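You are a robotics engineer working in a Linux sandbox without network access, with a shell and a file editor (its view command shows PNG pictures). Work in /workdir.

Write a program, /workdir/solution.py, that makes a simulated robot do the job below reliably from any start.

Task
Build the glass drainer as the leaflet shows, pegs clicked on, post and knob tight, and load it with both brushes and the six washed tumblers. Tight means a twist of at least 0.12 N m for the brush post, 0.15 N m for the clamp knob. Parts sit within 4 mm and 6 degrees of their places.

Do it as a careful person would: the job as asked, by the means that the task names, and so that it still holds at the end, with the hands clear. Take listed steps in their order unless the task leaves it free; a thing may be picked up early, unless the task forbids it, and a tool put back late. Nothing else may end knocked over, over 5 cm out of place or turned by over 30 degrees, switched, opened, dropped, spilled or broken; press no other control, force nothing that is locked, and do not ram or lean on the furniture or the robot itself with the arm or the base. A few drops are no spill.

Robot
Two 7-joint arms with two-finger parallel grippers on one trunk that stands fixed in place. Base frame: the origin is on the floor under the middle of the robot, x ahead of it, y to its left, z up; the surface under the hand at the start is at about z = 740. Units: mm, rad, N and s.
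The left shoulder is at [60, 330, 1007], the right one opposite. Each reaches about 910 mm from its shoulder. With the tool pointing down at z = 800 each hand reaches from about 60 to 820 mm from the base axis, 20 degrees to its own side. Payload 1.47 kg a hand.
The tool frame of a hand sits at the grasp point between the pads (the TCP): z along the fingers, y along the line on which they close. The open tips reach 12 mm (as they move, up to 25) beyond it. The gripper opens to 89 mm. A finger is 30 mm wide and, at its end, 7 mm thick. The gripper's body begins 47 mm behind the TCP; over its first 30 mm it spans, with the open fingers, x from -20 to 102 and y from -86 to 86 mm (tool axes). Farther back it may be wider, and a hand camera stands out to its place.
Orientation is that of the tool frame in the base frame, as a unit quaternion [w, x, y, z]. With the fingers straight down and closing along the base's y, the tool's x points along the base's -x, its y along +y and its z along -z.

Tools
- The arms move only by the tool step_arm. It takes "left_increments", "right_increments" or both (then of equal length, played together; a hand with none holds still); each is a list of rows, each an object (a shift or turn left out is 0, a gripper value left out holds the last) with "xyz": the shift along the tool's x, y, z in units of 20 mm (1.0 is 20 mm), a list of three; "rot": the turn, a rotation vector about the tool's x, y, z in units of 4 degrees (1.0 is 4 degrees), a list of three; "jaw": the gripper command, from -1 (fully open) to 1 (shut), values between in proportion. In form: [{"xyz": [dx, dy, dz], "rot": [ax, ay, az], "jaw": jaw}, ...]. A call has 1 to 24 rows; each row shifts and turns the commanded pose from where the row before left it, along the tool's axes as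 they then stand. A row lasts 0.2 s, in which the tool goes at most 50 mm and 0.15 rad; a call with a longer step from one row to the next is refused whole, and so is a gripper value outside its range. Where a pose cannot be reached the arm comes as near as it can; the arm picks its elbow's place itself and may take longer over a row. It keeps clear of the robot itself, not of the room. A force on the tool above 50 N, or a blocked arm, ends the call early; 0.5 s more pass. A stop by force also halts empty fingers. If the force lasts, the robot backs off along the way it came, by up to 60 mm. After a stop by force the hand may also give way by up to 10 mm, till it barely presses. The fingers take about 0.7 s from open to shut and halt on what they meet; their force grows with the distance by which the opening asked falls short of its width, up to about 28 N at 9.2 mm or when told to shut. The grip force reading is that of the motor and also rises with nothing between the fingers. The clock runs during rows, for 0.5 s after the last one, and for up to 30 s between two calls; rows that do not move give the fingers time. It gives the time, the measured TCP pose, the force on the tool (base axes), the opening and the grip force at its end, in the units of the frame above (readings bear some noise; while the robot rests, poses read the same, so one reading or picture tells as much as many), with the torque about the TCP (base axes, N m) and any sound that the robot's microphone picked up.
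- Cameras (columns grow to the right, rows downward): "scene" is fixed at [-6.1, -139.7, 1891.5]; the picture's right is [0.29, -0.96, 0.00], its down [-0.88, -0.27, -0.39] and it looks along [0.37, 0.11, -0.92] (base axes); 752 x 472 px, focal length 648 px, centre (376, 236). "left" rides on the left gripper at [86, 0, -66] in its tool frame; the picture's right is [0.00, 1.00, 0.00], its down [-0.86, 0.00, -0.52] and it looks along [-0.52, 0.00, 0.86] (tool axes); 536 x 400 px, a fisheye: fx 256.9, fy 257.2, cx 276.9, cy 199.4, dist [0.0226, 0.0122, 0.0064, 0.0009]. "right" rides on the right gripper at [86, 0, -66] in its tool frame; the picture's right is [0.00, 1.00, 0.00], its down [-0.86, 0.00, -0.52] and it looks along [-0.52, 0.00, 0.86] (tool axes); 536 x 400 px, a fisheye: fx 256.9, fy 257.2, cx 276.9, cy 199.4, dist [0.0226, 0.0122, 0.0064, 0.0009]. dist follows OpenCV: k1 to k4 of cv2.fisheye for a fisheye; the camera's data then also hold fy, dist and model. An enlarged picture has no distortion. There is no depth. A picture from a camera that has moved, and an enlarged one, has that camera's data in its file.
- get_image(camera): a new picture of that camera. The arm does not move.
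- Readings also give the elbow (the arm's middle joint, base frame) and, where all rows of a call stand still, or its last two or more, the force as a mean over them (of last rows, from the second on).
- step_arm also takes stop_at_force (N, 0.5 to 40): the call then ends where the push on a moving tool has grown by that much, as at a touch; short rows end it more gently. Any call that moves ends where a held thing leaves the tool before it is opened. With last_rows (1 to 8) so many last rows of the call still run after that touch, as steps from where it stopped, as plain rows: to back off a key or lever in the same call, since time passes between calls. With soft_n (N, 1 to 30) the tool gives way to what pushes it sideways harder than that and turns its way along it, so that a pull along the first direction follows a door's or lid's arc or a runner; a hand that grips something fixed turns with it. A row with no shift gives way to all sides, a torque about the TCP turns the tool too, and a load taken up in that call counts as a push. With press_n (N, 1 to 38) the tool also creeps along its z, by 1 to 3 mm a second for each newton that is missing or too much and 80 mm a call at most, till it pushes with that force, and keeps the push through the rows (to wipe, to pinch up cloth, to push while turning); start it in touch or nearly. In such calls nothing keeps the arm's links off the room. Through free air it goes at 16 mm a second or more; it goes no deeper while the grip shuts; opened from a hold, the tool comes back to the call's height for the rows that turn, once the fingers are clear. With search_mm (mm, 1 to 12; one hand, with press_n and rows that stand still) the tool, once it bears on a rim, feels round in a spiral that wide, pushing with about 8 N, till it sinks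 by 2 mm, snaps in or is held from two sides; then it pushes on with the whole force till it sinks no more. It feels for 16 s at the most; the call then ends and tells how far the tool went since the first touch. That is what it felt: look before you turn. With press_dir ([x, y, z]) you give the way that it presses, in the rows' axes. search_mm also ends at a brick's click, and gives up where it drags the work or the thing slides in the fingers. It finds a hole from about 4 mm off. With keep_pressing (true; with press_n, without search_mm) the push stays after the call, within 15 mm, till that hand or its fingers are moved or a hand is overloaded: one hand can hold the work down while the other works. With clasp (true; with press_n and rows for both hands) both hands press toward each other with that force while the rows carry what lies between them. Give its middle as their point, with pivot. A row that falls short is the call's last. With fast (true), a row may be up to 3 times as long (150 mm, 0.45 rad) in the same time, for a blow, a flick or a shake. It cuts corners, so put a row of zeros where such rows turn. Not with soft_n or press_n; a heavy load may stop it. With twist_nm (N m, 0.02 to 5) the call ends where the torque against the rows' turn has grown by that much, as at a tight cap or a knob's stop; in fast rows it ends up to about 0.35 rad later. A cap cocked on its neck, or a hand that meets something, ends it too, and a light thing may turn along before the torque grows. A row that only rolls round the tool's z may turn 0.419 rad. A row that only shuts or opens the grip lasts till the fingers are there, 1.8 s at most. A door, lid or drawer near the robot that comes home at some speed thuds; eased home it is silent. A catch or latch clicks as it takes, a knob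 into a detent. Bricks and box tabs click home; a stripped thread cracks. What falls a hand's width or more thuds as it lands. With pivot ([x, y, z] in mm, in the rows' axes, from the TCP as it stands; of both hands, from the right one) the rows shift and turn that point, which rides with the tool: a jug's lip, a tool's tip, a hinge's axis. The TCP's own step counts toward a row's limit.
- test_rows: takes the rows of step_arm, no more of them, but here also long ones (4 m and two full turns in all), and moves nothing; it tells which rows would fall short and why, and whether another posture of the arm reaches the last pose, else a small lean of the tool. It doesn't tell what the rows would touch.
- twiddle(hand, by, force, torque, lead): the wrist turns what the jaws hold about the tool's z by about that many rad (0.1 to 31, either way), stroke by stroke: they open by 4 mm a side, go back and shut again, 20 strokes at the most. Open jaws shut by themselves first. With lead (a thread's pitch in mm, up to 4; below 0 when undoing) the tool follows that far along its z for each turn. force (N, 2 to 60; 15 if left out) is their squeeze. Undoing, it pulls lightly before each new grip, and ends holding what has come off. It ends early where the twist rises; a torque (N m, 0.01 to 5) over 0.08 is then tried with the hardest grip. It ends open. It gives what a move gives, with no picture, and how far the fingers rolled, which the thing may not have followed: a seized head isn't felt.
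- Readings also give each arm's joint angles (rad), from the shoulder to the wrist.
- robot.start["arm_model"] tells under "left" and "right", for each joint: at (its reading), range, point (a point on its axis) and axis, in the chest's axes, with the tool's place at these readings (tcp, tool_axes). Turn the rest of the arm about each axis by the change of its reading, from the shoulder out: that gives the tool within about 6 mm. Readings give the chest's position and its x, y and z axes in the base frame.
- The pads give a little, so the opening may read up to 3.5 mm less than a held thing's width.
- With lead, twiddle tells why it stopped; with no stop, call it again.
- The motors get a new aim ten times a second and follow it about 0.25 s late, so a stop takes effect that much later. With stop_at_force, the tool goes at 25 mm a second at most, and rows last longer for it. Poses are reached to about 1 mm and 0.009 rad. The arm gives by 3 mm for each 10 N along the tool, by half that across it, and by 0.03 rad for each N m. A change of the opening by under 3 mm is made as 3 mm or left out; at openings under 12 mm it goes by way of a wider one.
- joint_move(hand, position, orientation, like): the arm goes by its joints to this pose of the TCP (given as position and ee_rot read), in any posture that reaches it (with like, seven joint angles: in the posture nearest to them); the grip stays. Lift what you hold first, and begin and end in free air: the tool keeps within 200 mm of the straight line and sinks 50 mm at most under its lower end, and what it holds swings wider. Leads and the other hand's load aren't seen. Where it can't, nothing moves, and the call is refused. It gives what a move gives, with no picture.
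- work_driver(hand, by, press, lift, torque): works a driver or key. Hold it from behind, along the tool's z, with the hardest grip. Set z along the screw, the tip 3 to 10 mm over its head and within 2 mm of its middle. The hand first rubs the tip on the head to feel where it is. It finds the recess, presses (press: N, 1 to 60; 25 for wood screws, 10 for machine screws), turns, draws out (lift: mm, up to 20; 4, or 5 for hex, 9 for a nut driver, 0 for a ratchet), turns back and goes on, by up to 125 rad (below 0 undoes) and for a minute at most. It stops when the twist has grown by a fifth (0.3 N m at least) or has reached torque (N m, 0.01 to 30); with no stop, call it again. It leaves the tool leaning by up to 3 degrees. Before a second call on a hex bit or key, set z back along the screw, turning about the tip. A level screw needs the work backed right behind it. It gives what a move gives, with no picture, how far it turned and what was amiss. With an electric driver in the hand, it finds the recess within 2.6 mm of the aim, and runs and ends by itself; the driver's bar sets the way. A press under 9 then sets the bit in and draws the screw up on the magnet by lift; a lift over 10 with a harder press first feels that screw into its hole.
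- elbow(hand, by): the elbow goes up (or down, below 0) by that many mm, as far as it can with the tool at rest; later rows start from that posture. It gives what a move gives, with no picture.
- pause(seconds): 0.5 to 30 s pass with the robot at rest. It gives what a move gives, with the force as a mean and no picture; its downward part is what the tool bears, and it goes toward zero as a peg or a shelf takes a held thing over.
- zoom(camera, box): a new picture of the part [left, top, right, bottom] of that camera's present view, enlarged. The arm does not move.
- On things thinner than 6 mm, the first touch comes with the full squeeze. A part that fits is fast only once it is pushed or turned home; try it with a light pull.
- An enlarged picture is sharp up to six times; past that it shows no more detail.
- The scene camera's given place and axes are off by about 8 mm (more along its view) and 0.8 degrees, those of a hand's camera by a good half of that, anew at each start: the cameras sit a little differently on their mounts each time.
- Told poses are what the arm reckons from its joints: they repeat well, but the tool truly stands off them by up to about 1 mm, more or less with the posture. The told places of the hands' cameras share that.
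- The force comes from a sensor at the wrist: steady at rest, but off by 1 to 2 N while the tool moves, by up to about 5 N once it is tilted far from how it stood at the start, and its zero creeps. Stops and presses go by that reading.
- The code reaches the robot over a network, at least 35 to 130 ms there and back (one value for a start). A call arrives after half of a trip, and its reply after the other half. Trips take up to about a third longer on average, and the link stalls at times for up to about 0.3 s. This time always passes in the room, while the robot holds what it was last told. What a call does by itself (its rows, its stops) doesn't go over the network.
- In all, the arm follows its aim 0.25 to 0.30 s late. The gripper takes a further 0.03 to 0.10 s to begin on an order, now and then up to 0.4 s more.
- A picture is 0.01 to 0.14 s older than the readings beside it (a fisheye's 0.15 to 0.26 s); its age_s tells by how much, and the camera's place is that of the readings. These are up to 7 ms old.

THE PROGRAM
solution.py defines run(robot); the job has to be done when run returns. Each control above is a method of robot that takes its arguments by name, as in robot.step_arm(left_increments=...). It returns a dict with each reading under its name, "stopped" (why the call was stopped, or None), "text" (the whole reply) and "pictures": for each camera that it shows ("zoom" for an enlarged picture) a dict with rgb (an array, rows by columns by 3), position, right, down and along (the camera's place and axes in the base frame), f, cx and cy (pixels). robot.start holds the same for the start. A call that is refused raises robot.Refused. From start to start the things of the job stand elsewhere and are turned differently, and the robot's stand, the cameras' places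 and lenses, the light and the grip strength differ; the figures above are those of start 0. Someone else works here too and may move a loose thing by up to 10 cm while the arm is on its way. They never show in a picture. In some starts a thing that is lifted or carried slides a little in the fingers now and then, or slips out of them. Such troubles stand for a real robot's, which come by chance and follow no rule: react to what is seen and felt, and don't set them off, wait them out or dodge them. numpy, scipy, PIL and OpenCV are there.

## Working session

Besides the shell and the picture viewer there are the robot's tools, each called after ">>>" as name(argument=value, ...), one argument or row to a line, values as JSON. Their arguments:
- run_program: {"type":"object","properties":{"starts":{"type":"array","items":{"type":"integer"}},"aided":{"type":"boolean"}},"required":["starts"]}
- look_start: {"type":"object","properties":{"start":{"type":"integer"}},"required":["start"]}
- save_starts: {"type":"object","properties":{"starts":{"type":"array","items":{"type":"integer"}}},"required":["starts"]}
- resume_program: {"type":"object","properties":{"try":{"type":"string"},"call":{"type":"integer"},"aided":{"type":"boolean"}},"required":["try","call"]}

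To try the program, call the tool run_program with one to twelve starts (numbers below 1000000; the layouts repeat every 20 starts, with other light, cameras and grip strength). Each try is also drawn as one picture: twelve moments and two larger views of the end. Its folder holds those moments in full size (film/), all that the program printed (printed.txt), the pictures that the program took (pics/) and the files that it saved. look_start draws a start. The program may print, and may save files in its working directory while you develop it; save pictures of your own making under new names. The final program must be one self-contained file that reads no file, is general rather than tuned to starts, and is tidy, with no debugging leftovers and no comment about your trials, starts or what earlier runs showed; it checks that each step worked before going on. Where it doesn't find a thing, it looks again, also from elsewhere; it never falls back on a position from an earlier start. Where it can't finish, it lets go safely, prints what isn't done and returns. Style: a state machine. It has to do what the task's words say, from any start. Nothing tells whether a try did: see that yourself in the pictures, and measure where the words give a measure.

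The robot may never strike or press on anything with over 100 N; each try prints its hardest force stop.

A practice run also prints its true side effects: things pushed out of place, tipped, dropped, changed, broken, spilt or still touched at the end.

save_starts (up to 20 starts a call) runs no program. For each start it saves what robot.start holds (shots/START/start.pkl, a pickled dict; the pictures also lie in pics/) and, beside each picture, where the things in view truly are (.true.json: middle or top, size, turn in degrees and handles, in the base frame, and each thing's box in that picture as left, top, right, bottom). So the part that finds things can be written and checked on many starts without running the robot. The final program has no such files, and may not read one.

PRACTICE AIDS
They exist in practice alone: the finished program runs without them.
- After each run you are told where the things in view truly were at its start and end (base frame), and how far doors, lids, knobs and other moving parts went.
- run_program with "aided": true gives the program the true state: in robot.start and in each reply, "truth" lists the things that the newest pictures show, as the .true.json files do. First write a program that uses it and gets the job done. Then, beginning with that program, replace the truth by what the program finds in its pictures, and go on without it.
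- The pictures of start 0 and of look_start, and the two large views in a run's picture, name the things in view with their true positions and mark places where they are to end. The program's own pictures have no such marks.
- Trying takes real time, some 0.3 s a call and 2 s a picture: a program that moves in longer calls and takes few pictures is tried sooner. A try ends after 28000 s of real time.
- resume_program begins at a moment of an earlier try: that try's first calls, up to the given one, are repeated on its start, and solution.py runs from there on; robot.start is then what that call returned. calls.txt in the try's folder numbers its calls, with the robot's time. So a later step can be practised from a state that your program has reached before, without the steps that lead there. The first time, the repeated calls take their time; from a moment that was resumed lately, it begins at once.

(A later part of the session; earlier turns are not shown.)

View /workdir/tmp/a0.png

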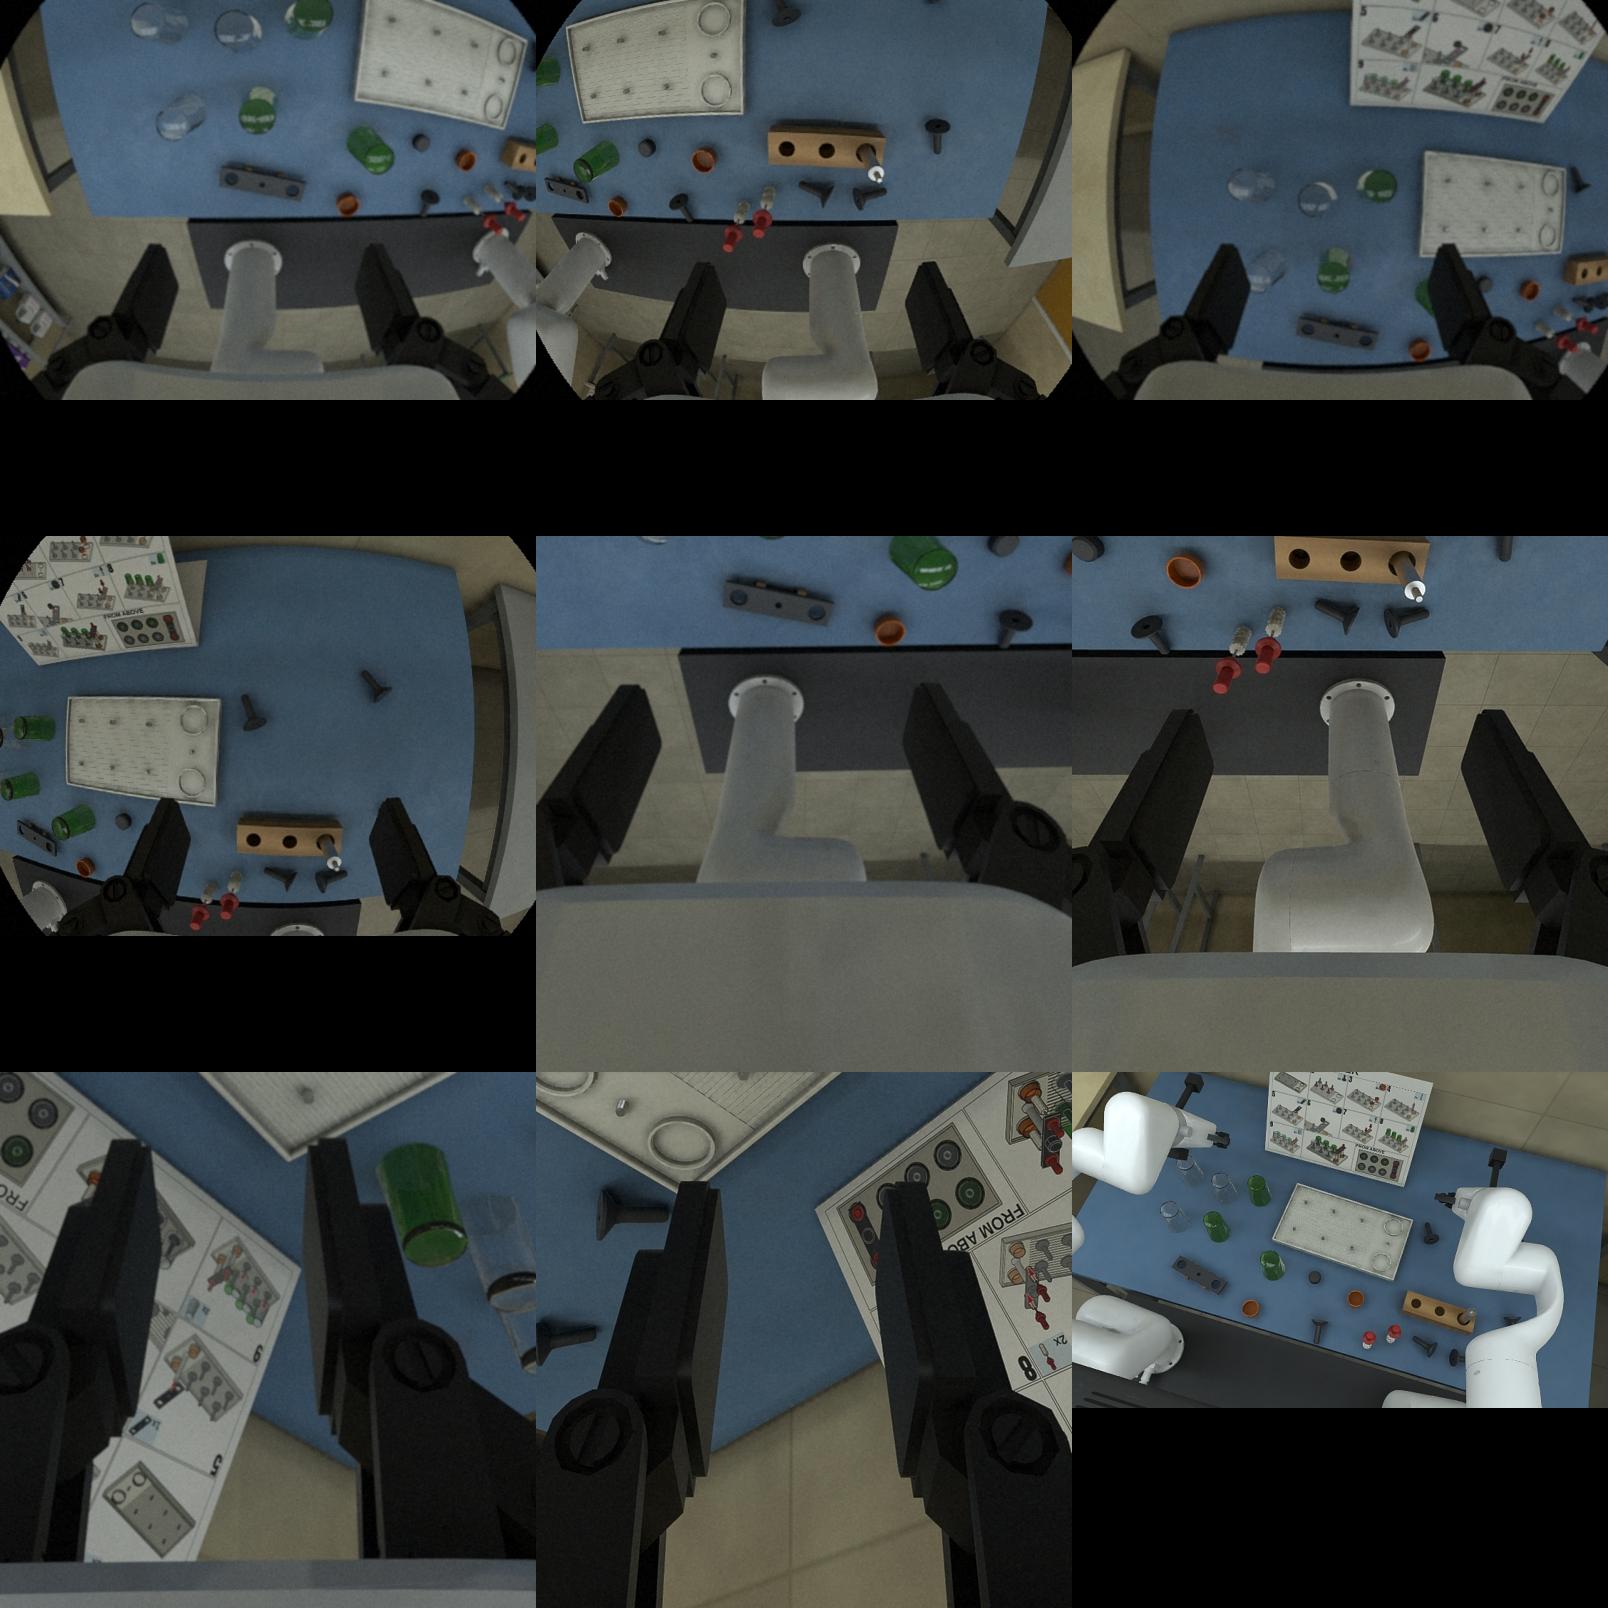

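View /workdir/tmp/b0.png

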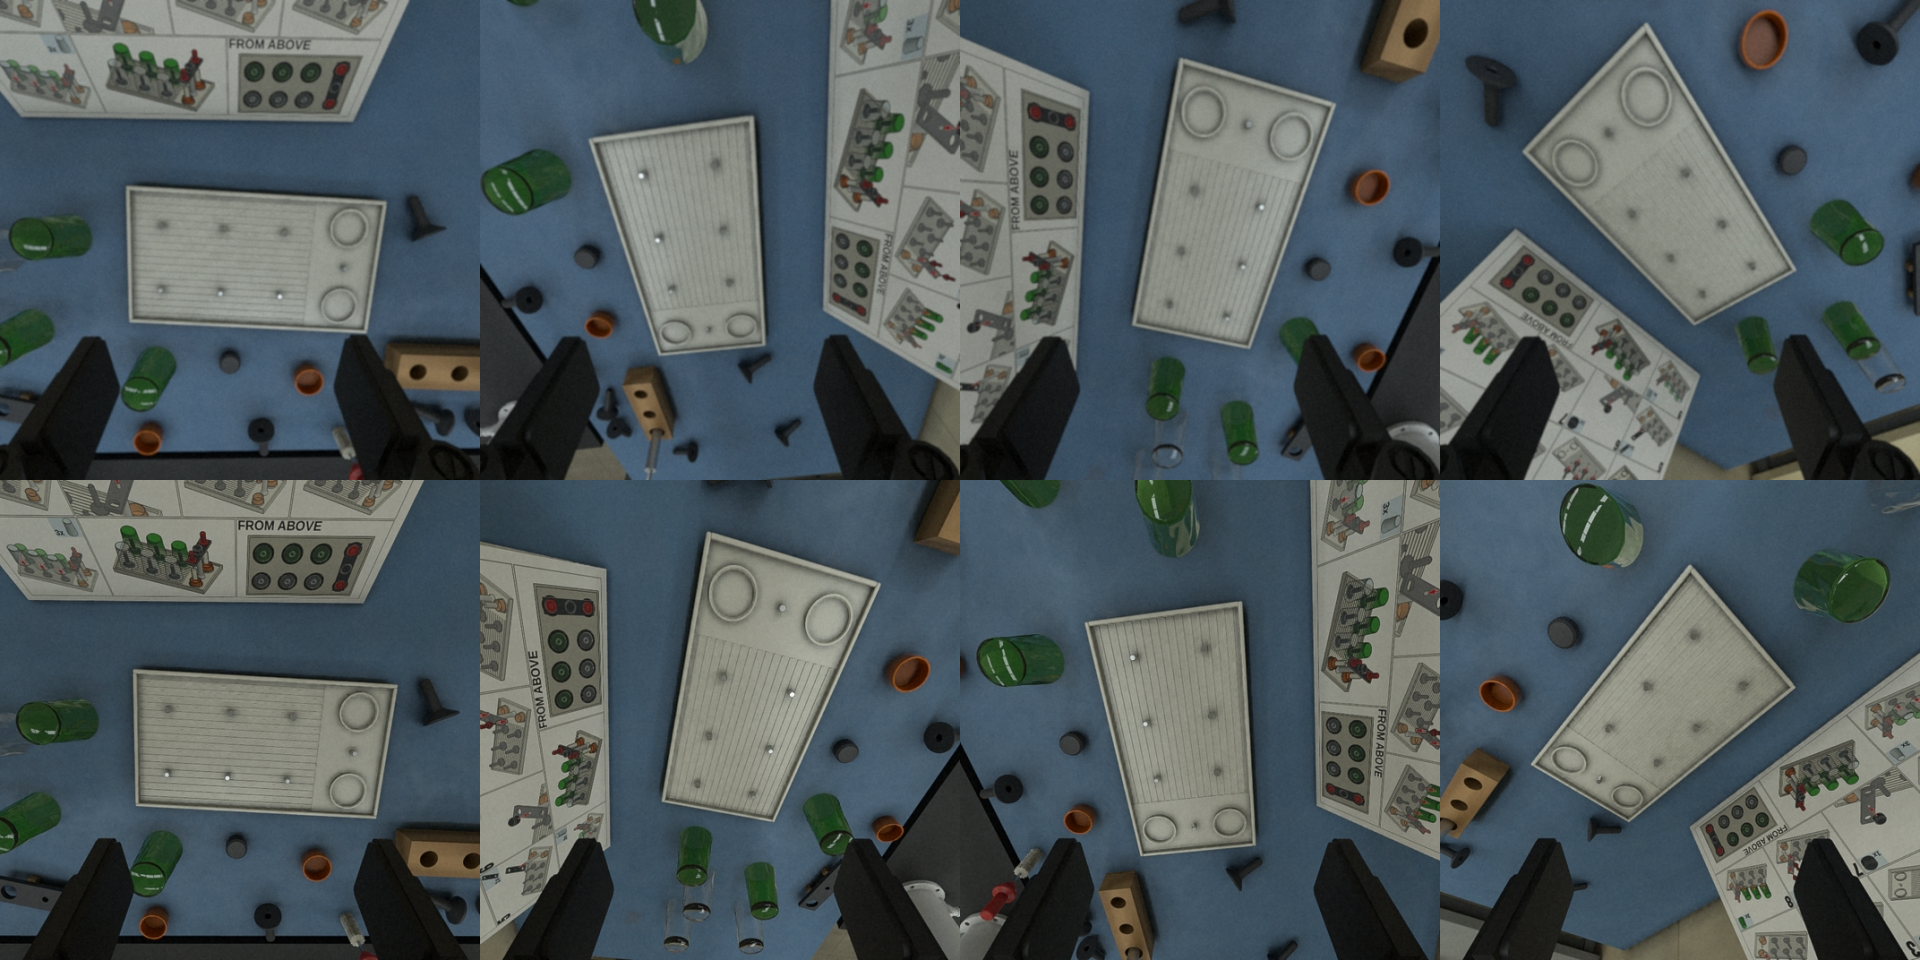

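>>> run_program(
  starts=[1,2,3,4,5,6,7,8,9],
)

```text
start 1: the program ran to its end; ended at 74 s after 59 calls; force stops 0; side effects: none; picture: runs/008_start1/film.png
truly, at the start (base frame, mm): 
truly, at the end (base frame, mm): 
 [-0.4  0.   0.3] q [ 0.07 -0.47  0.02  2.16  0.01  1.45 -3.06] w 88.8 F [ 0.2 -0.4  0. ] t 2.4 None []
 right [ 400.  -299.8 1079.5] err [ 0.   0.2 -0.5] q [ 1.41 -0.88 -0.82  2.11 -0.61  1.7  -2.42] w 88.8 F [ 0.1 -0.2 -0.2] t 2.4 None []
unwind left [ 379.5  290.2 1080.1] err [-0.5  0.2  0.1] q [ 0.12 -0.53  0.01  2.21  0.    1.47  0.12] w 88.8 F [ 0.4 -0.2  0.1] t 6.8 None []
unwind right [ 379.8 -290.1 1079.6] err [-0.2 -0.1 -0.4] q [ 0.12 -0.53  0.    2.21  0.    1.46  0.12] w 88.8 F [0.2 0.  0.3] t 10.5 None []
 left [ 469.6  289.5 1080.4] err [-0.4 -0.5  0.4] q [ 0.09 -0.63  0.03  2.48 -0.07  0.75  0.15] w 88.8 F [ 0.5 -0.1 -0.7] t 13.9 None []
 right [ 470.1 -289.9 1080.2] err [0.1 0.1 0.2] q [ 0.09 -0.63  0.02  2.48 -0.07  0.75  0.15] w 88.8 F [-0.2  0.   0.2] t 13.9 None []
park right [ 329.5 -430.6 1049.6] err [-0.5 -0.6 -0.4] q [-0.01 -0.69 -0.25  2.38 -0.15  1.44 -0.18] w 88.8 F [-0.6  0.1 -0.2] t 17.4 None []
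view left [ 484.3    9.9 1052.9] err [ 0.23 -0.1  -0.05] q [ 0.15 -0.04  0.58  1.92 -0.26  1.    0.84] w 88.8 F [ 0.5 -0.3 -0.4] t 19.9 None []
view left [ 532.7   80.7 1047.1] err [0.27 0.22 0.43] q [ 0.11  0.21  0.43  1.57 -0.09  1.38  1.94] w 88.8 F [ 0.  -0.2  0. ] t 24.6 None []
view left [ 522.9   -8.1 1055. ] err [-0.24 -0.28  0.49] q [-0.07  0.3   0.78  1.54 -0.1   1.25 -0.69] w 88.8 F [ 0.4 -0.1 -0.2] t 31.1 None []
view left [ 454.3  -68.  1047.9] err [ 0.06  0.37 -0.2 ] q [ 0.15  0.42  0.88  1.42 -0.4   1.49 -1.23] w 88.8 F [0.5 0.1 0. ] t 35.0 None []
park left [ 330.2  430.5 1050. ] err [0.2 0.5 0. ] q [-0.69 -0.68  0.24  2.37  0.15  1.44 -0.52] w 88.8 F [0.4 0.2 0.2] t 45.0 None []
park left [ 329.9  430.2 1049.9] err [-0.1  0.2 -0.1] q [-0.69 -0.68  0.24  2.38  0.15  1.44 -0.52] w 88.8 F [0.4 0.2 0.2] t 45.8 None []
view right [ 484.7    9.8 1052.3] err [ 0.63 -0.2  -0.65] q [ 0.2   0.02  0.56  1.86 -0.3   1.03  0.9 ] w 88.8 F [-0.2 -0.4  0. ] t 49.1 None []
view right [ 532.3  -61.1 1046.6] err [-0.13 -0.62 -0.07] q [ 0.17  0.24  0.4   1.53 -0.1   1.39  1.98] w 88.8 F [0.  0.2 0. ] t 53.8 None []
view right [ 523.1   27.4 1054.1] err [-0.04 -0.42 -0.41] q [-0.03  0.35  0.79  1.49 -0.14  1.26 -0.65] w 88.8 F [ 0.3  0.3 -0.4] t 60.3 None []
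view right [ 453.9   88.  1047.9] err [-0.34 -0.37 -0.2 ] q [ 0.23  0.48  0.87  1.33 -0.45  1.52 -1.2 ] w 88.8 F [ 0.1  0.  -0.1] t 64.2 None []
park right [ 330.6 -430.4 1050.5] err [ 0.6 -0.4  0.5] q [-0.67 -0.68  0.22  2.37  0.14  1.44 -0.51] w 88.3 F [ 0.3  0.3 -0.1] t 74.4 None []

start 2: the program ran to its end; ended at 75 s after 59 calls; force stops 0; side effects: none; picture: runs/008_start2/film.png
truly, at the start (base frame, mm): 
truly, at the end (base frame, mm): 
.1] q [ 0.58 -0.5  -0.37  2.15 -0.18  1.47 -2.87] w 88.8 F [ 0.1 -0.2 -0.1] t 1.7 None []
 right [ 399.7 -300.1 1080.1] err [-0.3 -0.1  0.1] q [ 1.23 -0.76 -0.76  2.13 -0.49  1.61 -2.54] w 88.8 F [-0.3 -0.1  0.1] t 1.7 None []
unwind left [ 380.4  289.5 1079.8] err [ 0.4 -0.5 -0.2] q [ 0.09 -0.53  0.03  2.21  0.01  1.46  0.11] w 88.8 F [0.2 0.3 0.1] t 5.8 None []
unwind right [ 379.8 -289.8 1079.9] err [-0.2  0.2 -0.1] q [ 0.12 -0.53  0.    2.21 -0.    1.46  0.13] w 88.8 F [-0.2  0.  -0.3] t 9.7 None []
 left [ 470.1  290.3 1079.9] err [ 0.1  0.3 -0.1] q [ 0.09 -0.63  0.02  2.49 -0.06  0.75  0.15] w 88.8 F [-0.1 -0.1 -0.1] t 13.4 None []
 right [ 470.1 -290.2 1079.6] err [ 0.1 -0.2 -0.4] q [ 0.09 -0.63  0.03  2.49 -0.07  0.75  0.16] w 88.8 F [-0.1  0.5  0. ] t 13.4 None []
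park right [ 330.2 -430.1 1050.1] err [ 0.2 -0.1  0.1] q [-0.01 -0.69 -0.25  2.38 -0.16  1.44 -0.18] w 88.8 F [-0.3 -0.5 -0.4] t 17.1 None []
view left [ 483.9   10.2 1052.5] err [-0.17  0.2  -0.45] q [ 0.15 -0.04  0.57  1.93 -0.25  1.    0.83] w 88.8 F [ 0.2 -0.2 -0.2] t 19.6 None []
view left [ 532.2   80.6 1046.7] err [-0.23  0.12  0.03] q [ 0.11  0.2   0.43  1.58 -0.09  1.37  1.94] w 88.8 F [ 0.2  0.  -0.3] t 24.4 None []
view left [ 522.9   -7.6 1055.1] err [-0.24  0.22  0.59] q [-0.08  0.29  0.79  1.55 -0.09  1.25 -0.7 ] w 88.8 F [ 0.   0.1 -0.2] t 30.9 None []
view left [ 454.5  -68.4 1048.1] err [ 0.26 -0.03  0.  ] q [ 0.15  0.41  0.88  1.42 -0.4   1.48 -1.23] w 88.8 F [-0.2 -0.2 -0.3] t 34.9 None []
park left [ 329.9  430.4 1049.5] err [-0.1  0.4 -0.5] q [-0.68 -0.69  0.23  2.38  0.15  1.43 -0.52] w 88.8 F [ 0.  -0.1  0. ] t 45.0 None []
park left [ 330.1  430.1 1049.6] err [ 0.1  0.1 -0.4] q [-0.68 -0.69  0.23  2.38  0.14  1.43 -0.52] w 88.8 F [ 0.  -0.1  0.1] t 45.9 None []
view right [ 484.6   10.  1053.1] err [0.53 0.   0.15] q [ 0.21  0.02  0.56  1.86 -0.3   1.03  0.89] w 88.8 F [ 0.   0.2 -0.4] t 49.3 None []
view right [ 532.7  -60.8 1046.3] err [ 0.27 -0.32 -0.37] q [ 0.18  0.24  0.4   1.53 -0.1   1.39  1.98] w 88.8 F [-0.3  0.2 -0.1] t 54.1 None []
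view right [ 523.    27.4 1054. ] err [-0.14 -0.42 -0.51] q [-0.02  0.35  0.78  1.49 -0.14  1.26 -0.65] w 88.8 F [ 0.1 -0.3  0.2] t 60.7 None []
view right [ 454.3   87.8 1047.7] err [ 0.06 -0.57 -0.4 ] q [ 0.23  0.48  0.86  1.33 -0.44  1.52 -1.2 ] w 88.8 F [-0.1  0.   0. ] t 64.6 None []
park right [ 330.1 -430.5 1049.9] err [ 0.1 -0.5 -0.1] q [-0.67 -0.68  0.22  2.38  0.14  1.44 -0.51] w 88.8 F [0.  0.2 0.2] t 75.0 None []

start 3: the program ran to its end; ended at 77 s after 59 calls; force stops 0; side effects: none; picture: runs/008_start3/film.png
truly, at the start (base frame, mm): 
truly, at the end (base frame, mm): 
0.7 -0.2 -0.2] q [ 0.39 -0.48 -0.23  2.16 -0.11  1.45 -2.94] w 88.9 F [-0.4  0.2  0. ] t 2.3 None []
 right [ 400.  -300.3 1079.6] err [ 0.  -0.3 -0.4] q [ 1.36 -0.85 -0.81  2.12 -0.58  1.67 -2.45] w 88.9 F [0.4 0.1 0. ] t 2.3 None []
unwind left [ 379.9  289.8 1079.6] err [-0.1 -0.2 -0.4] q [ 0.11 -0.53  0.01  2.21  0.    1.46  0.12] w 88.9 F [-0.4  0.   0.2] t 6.6 None []
unwind right [ 380.2 -289.9 1079.3] err [ 0.2  0.1 -0.7] q [ 0.12 -0.53  0.    2.21 -0.    1.46  0.13] w 88.9 F [ 0.1 -0.2 -0.3] t 10.3 None []
 left [ 470.1  289.7 1080. ] err [ 0.1 -0.3  0. ] q [ 0.08 -0.63  0.04  2.48 -0.06  0.75  0.15] w 88.9 F [-0.3  0.6 -0.1] t 14.1 None []
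 right [ 469.8 -289.8 1080. ] err [-0.2  0.2  0. ] q [ 0.09 -0.63  0.03  2.48 -0.07  0.75  0.16] w 88.9 F [ 0.1 -0.2 -0.3] t 14.1 None []
park right [ 330. -430. 1050.] err [0. 0. 0.] q [-0.01 -0.69 -0.25  2.38 -0.16  1.44 -0.18] w 88.9 F [ 0.  -0.3  0.1] t 17.9 None []
view left [ 484.   10. 1053.] err [-0.07  0.    0.05] q [ 0.14 -0.04  0.58  1.92 -0.25  1.    0.83] w 88.9 F [-0.1  0.2  0.3] t 20.4 None []
view left [ 532.5   80.8 1047. ] err [0.07 0.32 0.33] q [ 0.1   0.21  0.44  1.58 -0.09  1.37  1.94] w 88.9 F [-0.6  0.3  0.5] t 25.3 None []
view left [ 523.3   -8.  1054.2] err [ 0.16 -0.18 -0.31] q [-0.08  0.3   0.79  1.54 -0.1   1.25 -0.7 ] w 88.9 F [-0.4  0.   0.1] t 32.0 None []
view left [ 454.3  -68.  1047.9] err [ 0.06  0.37 -0.2 ] q [ 0.15  0.42  0.89  1.41 -0.4   1.49 -1.23] w 88.9 F [-0.4  0.5  0.2] t 36.1 None []
park left [ 330.1  430.4 1049.7] err [ 0.1  0.4 -0.3] q [-0.68 -0.68  0.23  2.38  0.15  1.44 -0.53] w 88.4 F [ 0.  -0.1  0.3] t 46.8 None []
park left [ 330.2  430.1 1049.7] err [ 0.2  0.1 -0.3] q [-0.68 -0.68  0.23  2.38  0.15  1.44 -0.52] w 88.4 F [-0.4 -0.2  0.3] t 47.6 None []
view right [ 483.9   10.  1052.3] err [-0.17  0.   -0.65] q [ 0.2   0.02  0.56  1.86 -0.29  1.02  0.89] w 88.9 F [ 0.2 -0.3 -0.5] t 51.1 None []
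view right [ 532.9  -60.9 1046.9] err [ 0.47 -0.42  0.23] q [ 0.17  0.24  0.4   1.54 -0.09  1.38  1.98] w 88.9 F [ 0.   0.  -0.1] t 56.0 None []
view right [ 523.6   27.  1054.3] err [ 0.46 -0.82 -0.21] q [-0.03  0.35  0.79  1.49 -0.14  1.26 -0.65] w 88.9 F [ 0.1 -0.1 -0.1] t 62.7 None []
view right [ 454.6   87.6 1047.4] err [ 0.36 -0.77 -0.7 ] q [ 0.23  0.48  0.87  1.33 -0.44  1.52 -1.2 ] w 88.9 F [ 0.3 -0.3 -0.5] t 66.8 None []
park right [ 329.8 -430.3 1050.2] err [-0.2 -0.3  0.2] q [-0.67 -0.68  0.22  2.38  0.15  1.44 -0.52] w 88.9 F [0.1 0.1 0. ] t 77.0 None []

start 4: the program ran to its end; ended at 73 s after 59 calls; force stops 0; side effects: none; picture: runs/008_start4/film.png
truly, at the start (base frame, mm): 
truly, at the end (base frame, mm): 
 0.2] q [ 0.53 -0.5  -0.34  2.15 -0.16  1.46 -2.89] w 88.7 F [-0.1 -0.2 -0.4] t 2.1 None []
 right [ 399.9 -299.6 1079.8] err [-0.1  0.4 -0.2] q [ 1.21 -0.74 -0.76  2.13 -0.48  1.6  -2.55] w 88.7 F [0.2 0.  0.1] t 2.1 None []
unwind left [ 379.7  290.2 1080. ] err [-0.3  0.2  0. ] q [ 0.11 -0.53  0.01  2.21  0.    1.46  0.12] w 88.7 F [ 0.1 -0.1 -0.2] t 6.3 None []
unwind right [ 379.8 -290.  1079.5] err [-0.2  0.  -0.5] q [ 0.12 -0.53  0.    2.21 -0.    1.46  0.12] w 88.7 F [-0.3  0.   0. ] t 10.0 None []
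 left [ 469.7  290.6 1080.2] err [-0.3  0.6  0.2] q [ 0.08 -0.63  0.03  2.48 -0.06  0.76  0.14] w 88.7 F [-0.2 -0.9  0.2] t 13.4 None []
 right [ 470.5 -289.9 1079.8] err [ 0.5  0.1 -0.2] q [ 0.09 -0.63  0.02  2.48 -0.07  0.75  0.15] w 88.7 F [-0.5  0.7  0.2] t 13.4 None []
park right [ 329.7 -430.7 1049.8] err [-0.3 -0.7 -0.2] q [-0.01 -0.69 -0.25  2.38 -0.16  1.44 -0.18] w 88.7 F [ 0.2  0.1 -0.4] t 16.9 None []
view left [ 483.5    9.9 1053.1] err [-0.57 -0.1   0.15] q [ 0.14 -0.04  0.58  1.93 -0.25  1.    0.83] w 88.7 F [ 0.3 -0.2 -0.3] t 19.3 None []
view left [ 531.9   80.5 1046.6] err [-0.53  0.02 -0.07] q [ 0.1   0.21  0.44  1.58 -0.09  1.38  1.94] w 88.7 F [ 0.1 -0.4  0. ] t 24.2 None []
view left [ 522.8   -8.7 1053.6] err [-0.34 -0.88 -0.91] q [-0.09  0.3   0.8   1.55 -0.1   1.25 -0.7 ] w 88.7 F [ 0.1 -0.5 -0.3] t 30.6 None []
view left [ 454.8  -68.3 1048.3] err [0.56 0.07 0.2 ] q [ 0.15  0.42  0.89  1.41 -0.41  1.49 -1.23] w 88.7 F [ 0.3 -0.5 -0.3] t 34.4 None []
park left [ 329.4  430.3 1049.3] err [-0.6  0.3 -0.7] q [-0.69 -0.69  0.24  2.38  0.15  1.44 -0.53] w 88.7 F [ 0.2 -0.2 -0.2] t 44.2 None []
park left [ 329.5  429.9 1049.3] err [-0.5 -0.1 -0.7] q [-0.69 -0.69  0.24  2.38  0.15  1.44 -0.53] w 88.7 F [ 0.3 -0.2 -0.3] t 45.0 None []
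view right [ 484.7    9.4 1053.2] err [ 0.63 -0.6   0.25] q [ 0.2   0.02  0.56  1.86 -0.29  1.03  0.89] w 88.7 F [0.  0.7 0.2] t 48.4 None []
view right [ 533.   -61.4 1046.4] err [ 0.57 -0.92 -0.27] q [ 0.17  0.24  0.4   1.53 -0.09  1.39  1.98] w 88.7 F [ 0.2 -0.1  0. ] t 53.0 None []
view right [ 522.9   27.2 1054.6] err [-0.24 -0.62  0.09] q [-0.02  0.35  0.78  1.49 -0.14  1.26 -0.65] w 88.7 F [ 0.1 -0.5  0.2] t 59.4 None []
view right [ 453.9   87.7 1048. ] err [-0.34 -0.67 -0.1 ] q [ 0.23  0.48  0.87  1.33 -0.44  1.52 -1.2 ] w 88.7 F [ 0.6 -0.1  0.2] t 63.2 None []
park right [ 330.  -430.6 1049.9] err [ 0.  -0.6 -0.1] q [-0.67 -0.68  0.22  2.38  0.14  1.44 -0.51] w 88.3 F [0.3 0.1 0.3] t 72.9 None []

start 5: the program ran to its end; ended at 77 s after 59 calls; force stops 0; side effects: none; picture: runs/008_start5/film.png
truly, at the start (base frame, mm): 
truly, at the end (base frame, mm): 
0.1  0.3  0.2] q [ 0.57 -0.51 -0.37  2.15 -0.17  1.46 -2.87] w 88.8 F [ 0.4  0.2 -0.1] t 1.9 None []
 right [ 399.8 -299.8 1080.3] err [-0.2  0.2  0.3] q [ 1.2  -0.74 -0.75  2.13 -0.48  1.59 -2.56] w 88.8 F [ 0.1  0.1 -0.2] t 1.9 None []
unwind left [ 380.1  289.7 1080.1] err [ 0.1 -0.3  0.1] q [ 0.12 -0.53  0.    2.21  0.    1.46  0.12] w 88.8 F [ 0.2 -0.2  0. ] t 6.2 None []
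unwind right [ 380.  -290.4 1079.6] err [ 0.  -0.4 -0.4] q [ 0.12 -0.53  0.01  2.21  0.    1.46  0.12] w 88.8 F [0.2 0.  0. ] t 10.0 None []
 left [ 469.8  289.9 1080.3] err [-0.2 -0.1  0.3] q [ 0.09 -0.63  0.03  2.48 -0.06  0.75  0.15] w 88.8 F [0.4 0.2 0.2] t 13.8 None []
 right [ 470.2 -290.  1080.2] err [0.2 0.  0.2] q [ 0.09 -0.63  0.03  2.48 -0.06  0.75  0.15] w 88.8 F [0.  0.4 0.2] t 13.8 None []
park right [ 329.7 -430.1 1050.1] err [-0.3 -0.1  0.1] q [-0.02 -0.68 -0.24  2.38 -0.15  1.44 -0.18] w 88.8 F [ 0.  -0.1  0. ] t 17.8 None []
view left [ 483.9   10.1 1052.8] err [-0.17  0.1  -0.15] q [ 0.15 -0.04  0.57  1.92 -0.26  1.    0.84] w 88.8 F [ 0.1 -0.4  0.4] t 20.3 None []
view left [ 532.    80.5 1046.9] err [-0.43  0.02  0.23] q [ 0.11  0.21  0.43  1.57 -0.09  1.38  1.94] w 88.8 F [-0.2 -0.2  0.3] t 25.2 None []
view left [ 523.1   -8.2 1054.8] err [-0.04 -0.38  0.29] q [-0.08  0.3   0.79  1.55 -0.1   1.25 -0.7 ] w 88.8 F [-0.3 -0.5  0.4] t 32.0 None []
view left [ 454.5  -68.1 1048.1] err [0.26 0.27 0.  ] q [ 0.15  0.42  0.88  1.41 -0.4   1.49 -1.23] w 88.8 F [-0.1  0.1  0.1] t 36.1 None []
park left [ 329.8  430.8 1049.6] err [-0.2  0.8 -0.4] q [-0.68 -0.68  0.23  2.38  0.14  1.44 -0.52] w 88.8 F [0.  0.1 0.2] t 46.4 None []
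park left [ 329.5  430.1 1049.4] err [-0.5  0.1 -0.6] q [-0.68 -0.68  0.23  2.38  0.14  1.44 -0.52] w 88.8 F [-0.1 -0.1  0.3] t 47.3 None []
view right [ 484.5    9.9 1053. ] err [ 0.43 -0.1   0.05] q [ 0.2   0.02  0.57  1.86 -0.29  1.03  0.89] w 88.8 F [0.1 0.3 0.3] t 50.6 None []
view right [ 532.   -61.1 1046.6] err [-0.43 -0.62 -0.07] q [ 0.17  0.24  0.41  1.53 -0.1   1.39  1.98] w 88.8 F [-0.2 -0.2  0. ] t 55.5 None []
view right [ 523.1   27.1 1054. ] err [-0.04 -0.72 -0.51] q [ 0.01  0.34  0.74  1.49 -0.12  1.26 -0.66] w 88.8 F [-0.5 -0.4  0.3] t 62.3 None []
view right [ 454.3   87.6 1048.3] err [ 0.06 -0.77  0.2 ] q [ 0.23  0.48  0.88  1.33 -0.45  1.52 -1.19] w 88.8 F [ 0.3 -0.1  0.1] t 66.3 None []
park right [ 330.  -431.2 1050.5] err [ 0.  -1.2  0.5] q [-0.67 -0.68  0.22  2.38  0.14  1.44 -0.51] w 88.8 F [-0.3 -0.4  0. ] t 76.8 None []

start 6: the program ran to its end; ended at 72 s after 59 calls; force stops 0; side effects: none; picture: runs/008_start6/film.png
truly, at the start (base frame, mm): 
truly, at the end (base frame, mm): 
6  0.1  0. ] q [ 0.58 -0.51 -0.37  2.16 -0.18  1.46 -2.87] w 88.7 F [ 0.2  0.  -0.1] t 2.0 None []
 right [ 399.9 -299.9 1080.1] err [-0.1  0.1  0.1] q [ 1.27 -0.78 -0.78  2.12 -0.52  1.62 -2.52] w 88.7 F [-0.2  0.   0.1] t 2.0 None []
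unwind left [ 380.1  290.1 1079.7] err [ 0.1  0.1 -0.3] q [ 0.1  -0.53  0.02  2.21  0.01  1.46  0.12] w 88.7 F [ 0.1 -0.1 -0.1] t 6.1 None []
unwind right [ 379.8 -289.8 1079.5] err [-0.2  0.2 -0.5] q [ 0.12 -0.53  0.01  2.21  0.    1.46  0.12] w 88.7 F [0.1 0.1 0.4] t 9.8 None []
 left [ 469.7  289.7 1079.9] err [-0.3 -0.3 -0.1] q [ 0.07 -0.63  0.04  2.49 -0.05  0.75  0.14] w 88.7 F [-0.2  0.4  0.9] t 13.2 None []
 right [ 470.1 -289.9 1079.5] err [ 0.1  0.1 -0.5] q [ 0.09 -0.63  0.03  2.49 -0.07  0.75  0.15] w 88.7 F [-0.2 -0.3  0.2] t 13.2 None []
park right [ 330.3 -430.2 1049.9] err [ 0.3 -0.2 -0.1] q [-0.01 -0.69 -0.25  2.38 -0.15  1.44 -0.18] w 88.7 F [-0.2  0.1  0.2] t 16.8 None []
view left [ 484.    10.1 1052.8] err [-0.07  0.1  -0.15] q [ 0.13 -0.04  0.59  1.92 -0.25  1.    0.84] w 88.7 F [0.3 0.  0.4] t 19.2 None []
view left [ 532.2   80.9 1046.7] err [-0.23  0.42  0.03] q [ 0.09  0.21  0.45  1.58 -0.09  1.38  1.94] w 88.7 F [ 0.  -0.2  0.1] t 23.9 None []
view left [ 523.1   -7.8 1054.1] err [-0.04  0.02 -0.41] q [-0.05  0.29  0.75  1.55 -0.08  1.24 -0.71] w 88.7 F [-0.1  0.1  0. ] t 30.3 None []
view left [ 454.3  -68.4 1048.3] err [ 0.06 -0.03  0.2 ] q [ 0.15  0.42  0.9   1.41 -0.41  1.49 -1.22] w 88.7 F [-0.1  0.  -0.2] t 34.1 None []
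park left [ 330.   430.6 1049.3] err [ 0.   0.6 -0.7] q [-0.69 -0.68  0.24  2.38  0.15  1.44 -0.52] w 88.4 F [ 0.   0.1 -0.1] t 43.9 None []
park left [ 329.9  429.7 1049.2] err [-0.1 -0.3 -0.8] q [-0.69 -0.69  0.24  2.38  0.15  1.44 -0.52] w 88.4 F [0.  0.  0.2] t 44.7 None []
view right [ 484.1   10.  1052.7] err [ 0.03  0.   -0.25] q [ 0.2   0.02  0.57  1.86 -0.29  1.03  0.89] w 88.7 F [0.1 0.  0.1] t 47.9 None []
view right [ 532.3  -61.1 1047.2] err [-0.13 -0.62  0.53] q [ 0.17  0.24  0.41  1.53 -0.1   1.39  1.98] w 88.7 F [-0.2  0.2  0.3] t 52.5 None []
view right [ 523.3   26.9 1054.2] err [ 0.16 -0.92 -0.31] q [-0.03  0.35  0.79  1.5  -0.14  1.26 -0.65] w 88.7 F [-0.2 -0.2  0.1] t 58.9 None []
view right [ 454.6   88.1 1047.9] err [ 0.36 -0.27 -0.2 ] q [ 0.23  0.48  0.87  1.33 -0.45  1.52 -1.19] w 88.7 F [0.  0.2 0. ] t 62.7 None []
park right [ 330.  -430.7 1049.8] err [ 0.  -0.7 -0.2] q [-0.65 -0.68  0.21  2.38  0.13  1.44 -0.51] w 88.4 F [0.1 0.2 0.1] t 72.3 None []

start 7: the program ran to its end; ended at 74 s after 59 calls; force stops 0; side effects: none; picture: runs/008_start7/film.png
truly, at the start (base frame, mm): 
truly, at the end (base frame, mm): 
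[ 1.12 -0.69 -0.71  2.13 -0.43  1.57 -2.61] w 88.9 F [ 0.  -0.3 -0.1] t 1.9 None []
 right [ 399.6 -299.8 1080.5] err [-0.4  0.2  0.5] q [ 0.99 -0.63 -0.64  2.14 -0.36  1.53 -2.68] w 88.9 F [-0.1 -0.1 -0.2] t 1.9 None []
unwind left [ 379.8  289.6 1079.4] err [-0.2 -0.4 -0.6] q [ 0.13 -0.53  0.    2.21 -0.    1.46  0.13] w 88.9 F [-0.1  0.   0.1] t 5.8 None []
unwind right [ 379.5 -289.8 1079.4] err [-0.5  0.2 -0.6] q [ 0.12 -0.53  0.01  2.21  0.    1.46  0.13] w 88.9 F [ 0.   0.  -0.1] t 9.8 None []
 left [ 469.6  289.7 1080.6] err [-0.4 -0.3  0.6] q [ 0.1  -0.63  0.02  2.48 -0.07  0.75  0.15] w 88.9 F [-0.6 -0.2  0.3] t 13.1 None []
 right [ 469.7 -289.8 1079.8] err [-0.3  0.2 -0.2] q [ 0.09 -0.63  0.03  2.48 -0.07  0.75  0.15] w 88.9 F [-0.3  0.   0. ] t 13.1 None []
park right [ 329.8 -430.4 1049.5] err [-0.2 -0.4 -0.5] q [-0.01 -0.68 -0.25  2.38 -0.15  1.44 -0.19] w 88.9 F [-0.1 -0.1 -0.3] t 16.7 None []
view left [ 483.7    9.9 1052.8] err [-0.37 -0.1  -0.15] q [ 0.16 -0.04  0.56  1.92 -0.25  1.    0.83] w 88.9 F [-0.1  0.   0. ] t 19.2 None []
view left [ 532.5   80.4 1046.9] err [ 0.07 -0.08  0.23] q [ 0.12  0.2   0.42  1.58 -0.08  1.37  1.94] w 88.9 F [-0.1 -0.1 -0.1] t 23.9 None []
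view left [ 522.8   -8.  1054.5] err [-0.34 -0.18 -0.01] q [-0.07  0.3   0.78  1.54 -0.1   1.26 -0.7 ] w 88.9 F [-0.4  0.   0.1] t 30.5 None []
view left [ 454.4  -68.6 1047.7] err [ 0.16 -0.23 -0.4 ] q [ 0.16  0.42  0.88  1.41 -0.4   1.49 -1.23] w 88.9 F [ 0.1  0.1 -0.1] t 34.3 None []
park left [ 329.5  430.4 1049.1] err [-0.5  0.4 -0.9] q [-0.68 -0.68  0.23  2.38  0.15  1.44 -0.52] w 88.4 F [-0.1  0.   0. ] t 44.7 None []
park left [ 329.6  430.1 1049.1] err [-0.4  0.1 -0.9] q [-0.68 -0.68  0.23  2.38  0.15  1.44 -0.52] w 88.4 F [0.  0.1 0. ] t 45.5 None []
view right [ 484.5    9.9 1052.8] err [ 0.43 -0.1  -0.15] q [ 0.2   0.02  0.57  1.86 -0.29  1.03  0.89] w 88.9 F [ 0.1  0.  -0.4] t 48.8 None []
view right [ 532.5  -61.2 1046.8] err [ 0.07 -0.72  0.13] q [ 0.17  0.24  0.41  1.53 -0.09  1.39  1.98] w 88.9 F [ 0.3  0.3 -0.1] t 53.4 None []
view right [ 523.5   27.2 1054. ] err [ 0.36 -0.62 -0.51] q [-0.03  0.35  0.79  1.49 -0.14  1.26 -0.64] w 88.9 F [ 0.1 -0.1  0. ] t 60.0 None []
view right [ 454.8   87.8 1048.1] err [ 0.56 -0.57  0.  ] q [ 0.23  0.49  0.87  1.32 -0.45  1.53 -1.2 ] w 88.9 F [ 0.4 -0.1  0. ] t 63.9 None []
park right [ 330.3 -430.2 1049.4] err [ 0.3 -0.2 -0.6] q [-0.66 -0.68  0.22  2.38  0.14  1.44 -0.51] w 88.4 F [ 0.4  0.1 -0.2] t 74.0 None []

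start 8: the program ran to its end; ended at 77 s after 59 calls; force stops 0; side effects: none; picture: runs/008_start8/film.png
truly, at the start (base frame, mm): 
truly, at the end (base frame, mm): 
-0.1  0.2 -0.2] q [ 1.26 -0.78 -0.78  2.13 -0.52  1.62 -2.52] w 88.8 F [0.1 0.6 0.3] t 1.7 None []
 right [ 400.2 -300.2 1080.1] err [ 0.2 -0.2  0.1] q [ 1.24 -0.76 -0.77  2.13 -0.5   1.61 -2.53] w 88.8 F [ 0.4 -0.2 -0.3] t 1.7 None []
unwind left [ 380.   290.5 1079.3] err [ 0.   0.5 -0.7] q [ 0.12 -0.53  0.    2.21  0.    1.46  0.12] w 88.8 F [ 0.4  0.3 -0.2] t 5.5 None []
unwind right [ 379.7 -290.  1079.8] err [-0.3  0.  -0.2] q [ 0.13 -0.53  0.    2.21 -0.    1.46  0.12] w 88.8 F [ 0.1 -0.2 -0.5] t 9.4 None []
 left [ 469.6  290.2 1080.8] err [-0.4  0.2  0.8] q [ 0.09 -0.63  0.03  2.48 -0.07  0.75  0.15] w 88.8 F [ 0.1 -0.2  0.8] t 13.2 None []
 right [ 470.5 -289.9 1079.8] err [ 0.5  0.1 -0.2] q [ 0.1  -0.63  0.02  2.48 -0.07  0.75  0.16] w 88.8 F [ 0.9  0.3 -0.3] t 13.2 None []
park right [ 330.  -430.4 1050.1] err [ 0.  -0.4  0.1] q [-0.01 -0.68 -0.25  2.37 -0.16  1.44 -0.18] w 88.8 F [ 0.5  0.  -0.2] t 17.1 None []
view left [ 483.5    9.5 1052.7] err [-0.57 -0.5  -0.25] q [ 0.16 -0.04  0.57  1.92 -0.26  1.    0.84] w 88.8 F [0.1 0.1 0.1] t 19.6 None []
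view left [ 532.4   80.5 1046.9] err [-0.03  0.02  0.23] q [ 0.11  0.21  0.42  1.58 -0.09  1.37  1.94] w 88.8 F [0.4 0.2 0.2] t 24.5 None []
view left [ 523.2   -8.2 1054.4] err [ 0.06 -0.38 -0.11] q [-0.07  0.3   0.78  1.54 -0.1   1.25 -0.7 ] w 88.8 F [0.5 0.7 0.5] t 31.2 None []
view left [ 453.6  -68.8 1047.8] err [-0.64 -0.43 -0.3 ] q [ 0.16  0.42  0.88  1.41 -0.4   1.49 -1.23] w 88.8 F [0.  0.4 0.7] t 35.4 None []
park left [ 329.8  429.8 1049.6] err [-0.2 -0.2 -0.4] q [-0.68 -0.69  0.23  2.38  0.15  1.44 -0.52] w 88.3 F [0.2 0.3 0.3] t 45.9 None []
park left [ 329.9  429.7 1049.7] err [-0.1 -0.3 -0.3] q [-0.68 -0.69  0.23  2.38  0.15  1.44 -0.52] w 88.3 F [0.1 0.4 0.3] t 46.8 None []
view right [ 484.1   10.  1052.7] err [ 0.03  0.   -0.25] q [ 0.21  0.02  0.56  1.86 -0.29  1.02  0.89] w 88.8 F [ 0.7  0.4 -0.4] t 50.1 None []
view right [ 533.   -61.2 1046.1] err [ 0.57 -0.72 -0.57] q [ 0.18  0.25  0.4   1.53 -0.1   1.39  1.98] w 88.8 F [ 0.3  0.  -0.1] t 55.1 None []
view right [ 523.4   27.4 1054.6] err [ 0.26 -0.42  0.09] q [-0.03  0.35  0.79  1.49 -0.15  1.27 -0.64] w 88.8 F [ 0.6  0.3 -0.4] t 61.8 None []
view right [ 454.7   87.9 1047.9] err [ 0.46 -0.47 -0.2 ] q [ 0.23  0.49  0.87  1.32 -0.45  1.53 -1.19] w 88.8 F [ 0.6 -0.3 -0.4] t 65.9 None []
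park right [ 330.3 -430.6 1049.5] err [ 0.3 -0.6 -0.5] q [-0.67 -0.68  0.22  2.37  0.14  1.44 -0.51] w 88.3 F [ 0.2  0.1 -0.2] t 76.7 None []

start 9: the program ran to its end; ended at 75 s after 59 calls; force stops 0; side effects: none; picture: runs/008_start9/film.png
truly, at the start (base frame, mm): 
truly, at the end (base frame, mm): 
 -0.2 -0.4] q [ 0.55 -0.51 -0.35  2.16 -0.17  1.46 -2.88] w 88.7 F [ 0.1 -0.4  0. ] t 2.2 None []
 right [ 400.1 -299.4 1080.5] err [0.1 0.6 0.5] q [-1.07 -0.77  0.77  2.12  0.51  1.62  2.71] w 88.7 F [ 0.   0.  -0.2] t 2.2 None []
unwind left [ 380.3  290.2 1080. ] err [0.3 0.2 0. ] q [ 0.12 -0.53  0.01  2.21  0.    1.46  0.12] w 88.7 F [-0.2  0.1  0. ] t 6.4 None []
unwind right [ 380.2 -290.  1079.8] err [ 0.2  0.  -0.2] q [ 0.12 -0.53  0.01  2.21  0.    1.46  0.12] w 88.7 F [ 0.2 -0.1 -0.3] t 10.3 None []
 left [ 470.2  290.5 1080.3] err [0.2 0.5 0.3] q [ 0.09 -0.63  0.03  2.48 -0.06  0.76  0.15] w 88.7 F [ 1.5 -1.   0.5] t 13.9 None []
 right [ 469.9 -289.6 1080. ] err [-0.1  0.4  0. ] q [ 0.09 -0.63  0.03  2.48 -0.06  0.76  0.15] w 88.7 F [ 0.   0.1 -0.2] t 13.9 None []
park right [ 330.1 -430.6 1049.6] err [ 0.1 -0.6 -0.4] q [-0.02 -0.68 -0.24  2.38 -0.15  1.44 -0.19] w 88.7 F [ 0.  -0.1 -0.1] t 17.7 None []
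view left [ 483.9    9.9 1052.8] err [-0.17 -0.1  -0.15] q [ 0.15 -0.04  0.58  1.92 -0.26  1.    0.84] w 88.7 F [ 0.9 -0.4  0.2] t 20.1 None []
view left [ 532.2   80.2 1046.5] err [-0.23 -0.28 -0.17] q [ 0.1   0.21  0.43  1.58 -0.09  1.38  1.94] w 88.7 F [-0.1  0.   0.1] t 24.9 None []
view left [ 523.2   -8.1 1054.3] err [ 0.06 -0.28 -0.21] q [-0.08  0.3   0.79  1.54 -0.1   1.25 -0.7 ] w 88.7 F [ 0.   0.1 -0.1] t 31.5 None []
view left [ 454.4  -68.2 1047.9] err [ 0.16  0.17 -0.2 ] q [ 0.15  0.41  0.89  1.42 -0.4   1.48 -1.23] w 88.7 F [0.  0.  0.2] t 35.4 None []
park left [ 329.8  430.6 1049.9] err [-0.2  0.6 -0.1] q [-0.68 -0.68  0.23  2.38  0.15  1.44 -0.52] w 88.7 F [0.  0.  0.1] t 45.5 None []
park left [ 329.8  430.3 1049.9] err [-0.2  0.3 -0.1] q [-0.68 -0.68  0.23  2.38  0.15  1.44 -0.52] w 88.7 F [0.1 0.2 0.1] t 46.3 None []
view right [ 483.9   10.2 1053. ] err [-0.17  0.2   0.05] q [ 0.2   0.02  0.58  1.86 -0.3   1.03  0.9 ] w 88.7 F [ 0.1  0.1 -0.1] t 49.8 None []
view right [ 532.6  -61.2 1046. ] err [ 0.17 -0.72 -0.67] q [ 0.16  0.24  0.41  1.53 -0.1   1.39  1.98] w 88.7 F [ 0.1  0.2 -0.1] t 54.5 None []
view right [ 523.6   27.9 1054.2] err [ 0.46  0.08 -0.31] q [ 0.    0.34  0.75  1.5  -0.12  1.25 -0.66] w 88.7 F [ 0.   0.  -0.1] t 61.1 None []
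view right [ 454.3   87.9 1048.1] err [ 0.06 -0.47  0.  ] q [ 0.22  0.48  0.88  1.33 -0.45  1.52 -1.19] w 88.7 F [ 0.2  0.  -0.1] t 65.0 None []
park right [ 330.3 -430.6 1049.9] err [ 0.3 -0.6 -0.1] q [-0.67 -0.68  0.22  2.38  0.14  1.44 -0.51] w 88.3 F [ 0.1  0.  -0.3] t 75.2 None []
```

```bash
cd /workdir && (cat src/a_geometry.py src/b_motion.py dev/rec.py; echo "rep=lambda *a:None"; cat dev/e4.py) > solution.py
```

```text
(no output)
```

>>> run_program(
  starts=[10,11,13,14,15,16,17,18,19],
)

```text
start 10: the program ran to its end; ended at 75 s after 59 calls; force stops 0; side effects: none; picture: runs/009_start10/film.png
truly, at the start (base frame, mm): 
truly, at the end (base frame, mm):

start 11: the program ran to its end; ended at 75 s after 59 calls; force stops 0; side effects: none; picture: runs/009_start11/film.png
truly, at the start (base frame, mm): 
truly, at the end (base frame, mm):

start 13: the program ran to its end; ended at 74 s after 59 calls; force stops 0; side effects: none; picture: runs/009_start13/film.png
truly, at the start (base frame, mm): 
truly, at the end (base frame, mm):

start 14: the program ran to its end; ended at 74 s after 59 calls; force stops 0; side effects: none; picture: runs/009_start14/film.png
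truly, at the start (base frame, mm): 
truly, at the end (base frame, mm):

start 15: the program ran to its end; ended at 74 s after 59 calls; force stops 0; side effects: none; picture: runs/009_start15/film.png
truly, at the start (base frame, mm): 
truly, at the end (base frame, mm):

start 16: the program ran to its end; ended at 77 s after 59 calls; force stops 0; side effects: none; picture: runs/009_start16/film.png
truly, at the start (base frame, mm): 
truly, at the end (base frame, mm):

start 17: the program ran to its end; ended at 74 s after 59 calls; force stops 0; side effects: none; picture: runs/009_start17/film.png
truly, at the start (base frame, mm): 
truly, at the end (base frame, mm):

start 18: the program ran to its end; ended at 72 s after 59 calls; force stops 0; side effects: none; picture: runs/009_start18/film.png
truly, at the start (base frame, mm): 
truly, at the end (base frame, mm):

start 19: the program ran to its end; ended at 76 s after 59 calls; force stops 0; side effects: none; picture: runs/009_start19/film.png
truly, at the start (base frame, mm): 
truly, at the end (base frame, mm):
```

```bash
ls /workdir/runs
```

```text
001_start0
003_start0
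004_start0
005_start0
006_start0
007_start0
007_start12
008_start1
008_start2
008_start3
008_start4
008_start5
008_start6
008_start7
008_start8
008_start9
009_start10
009_start11
009_start13
009_start14
009_start15
009_start16
009_start17
009_start18
009_start19
```

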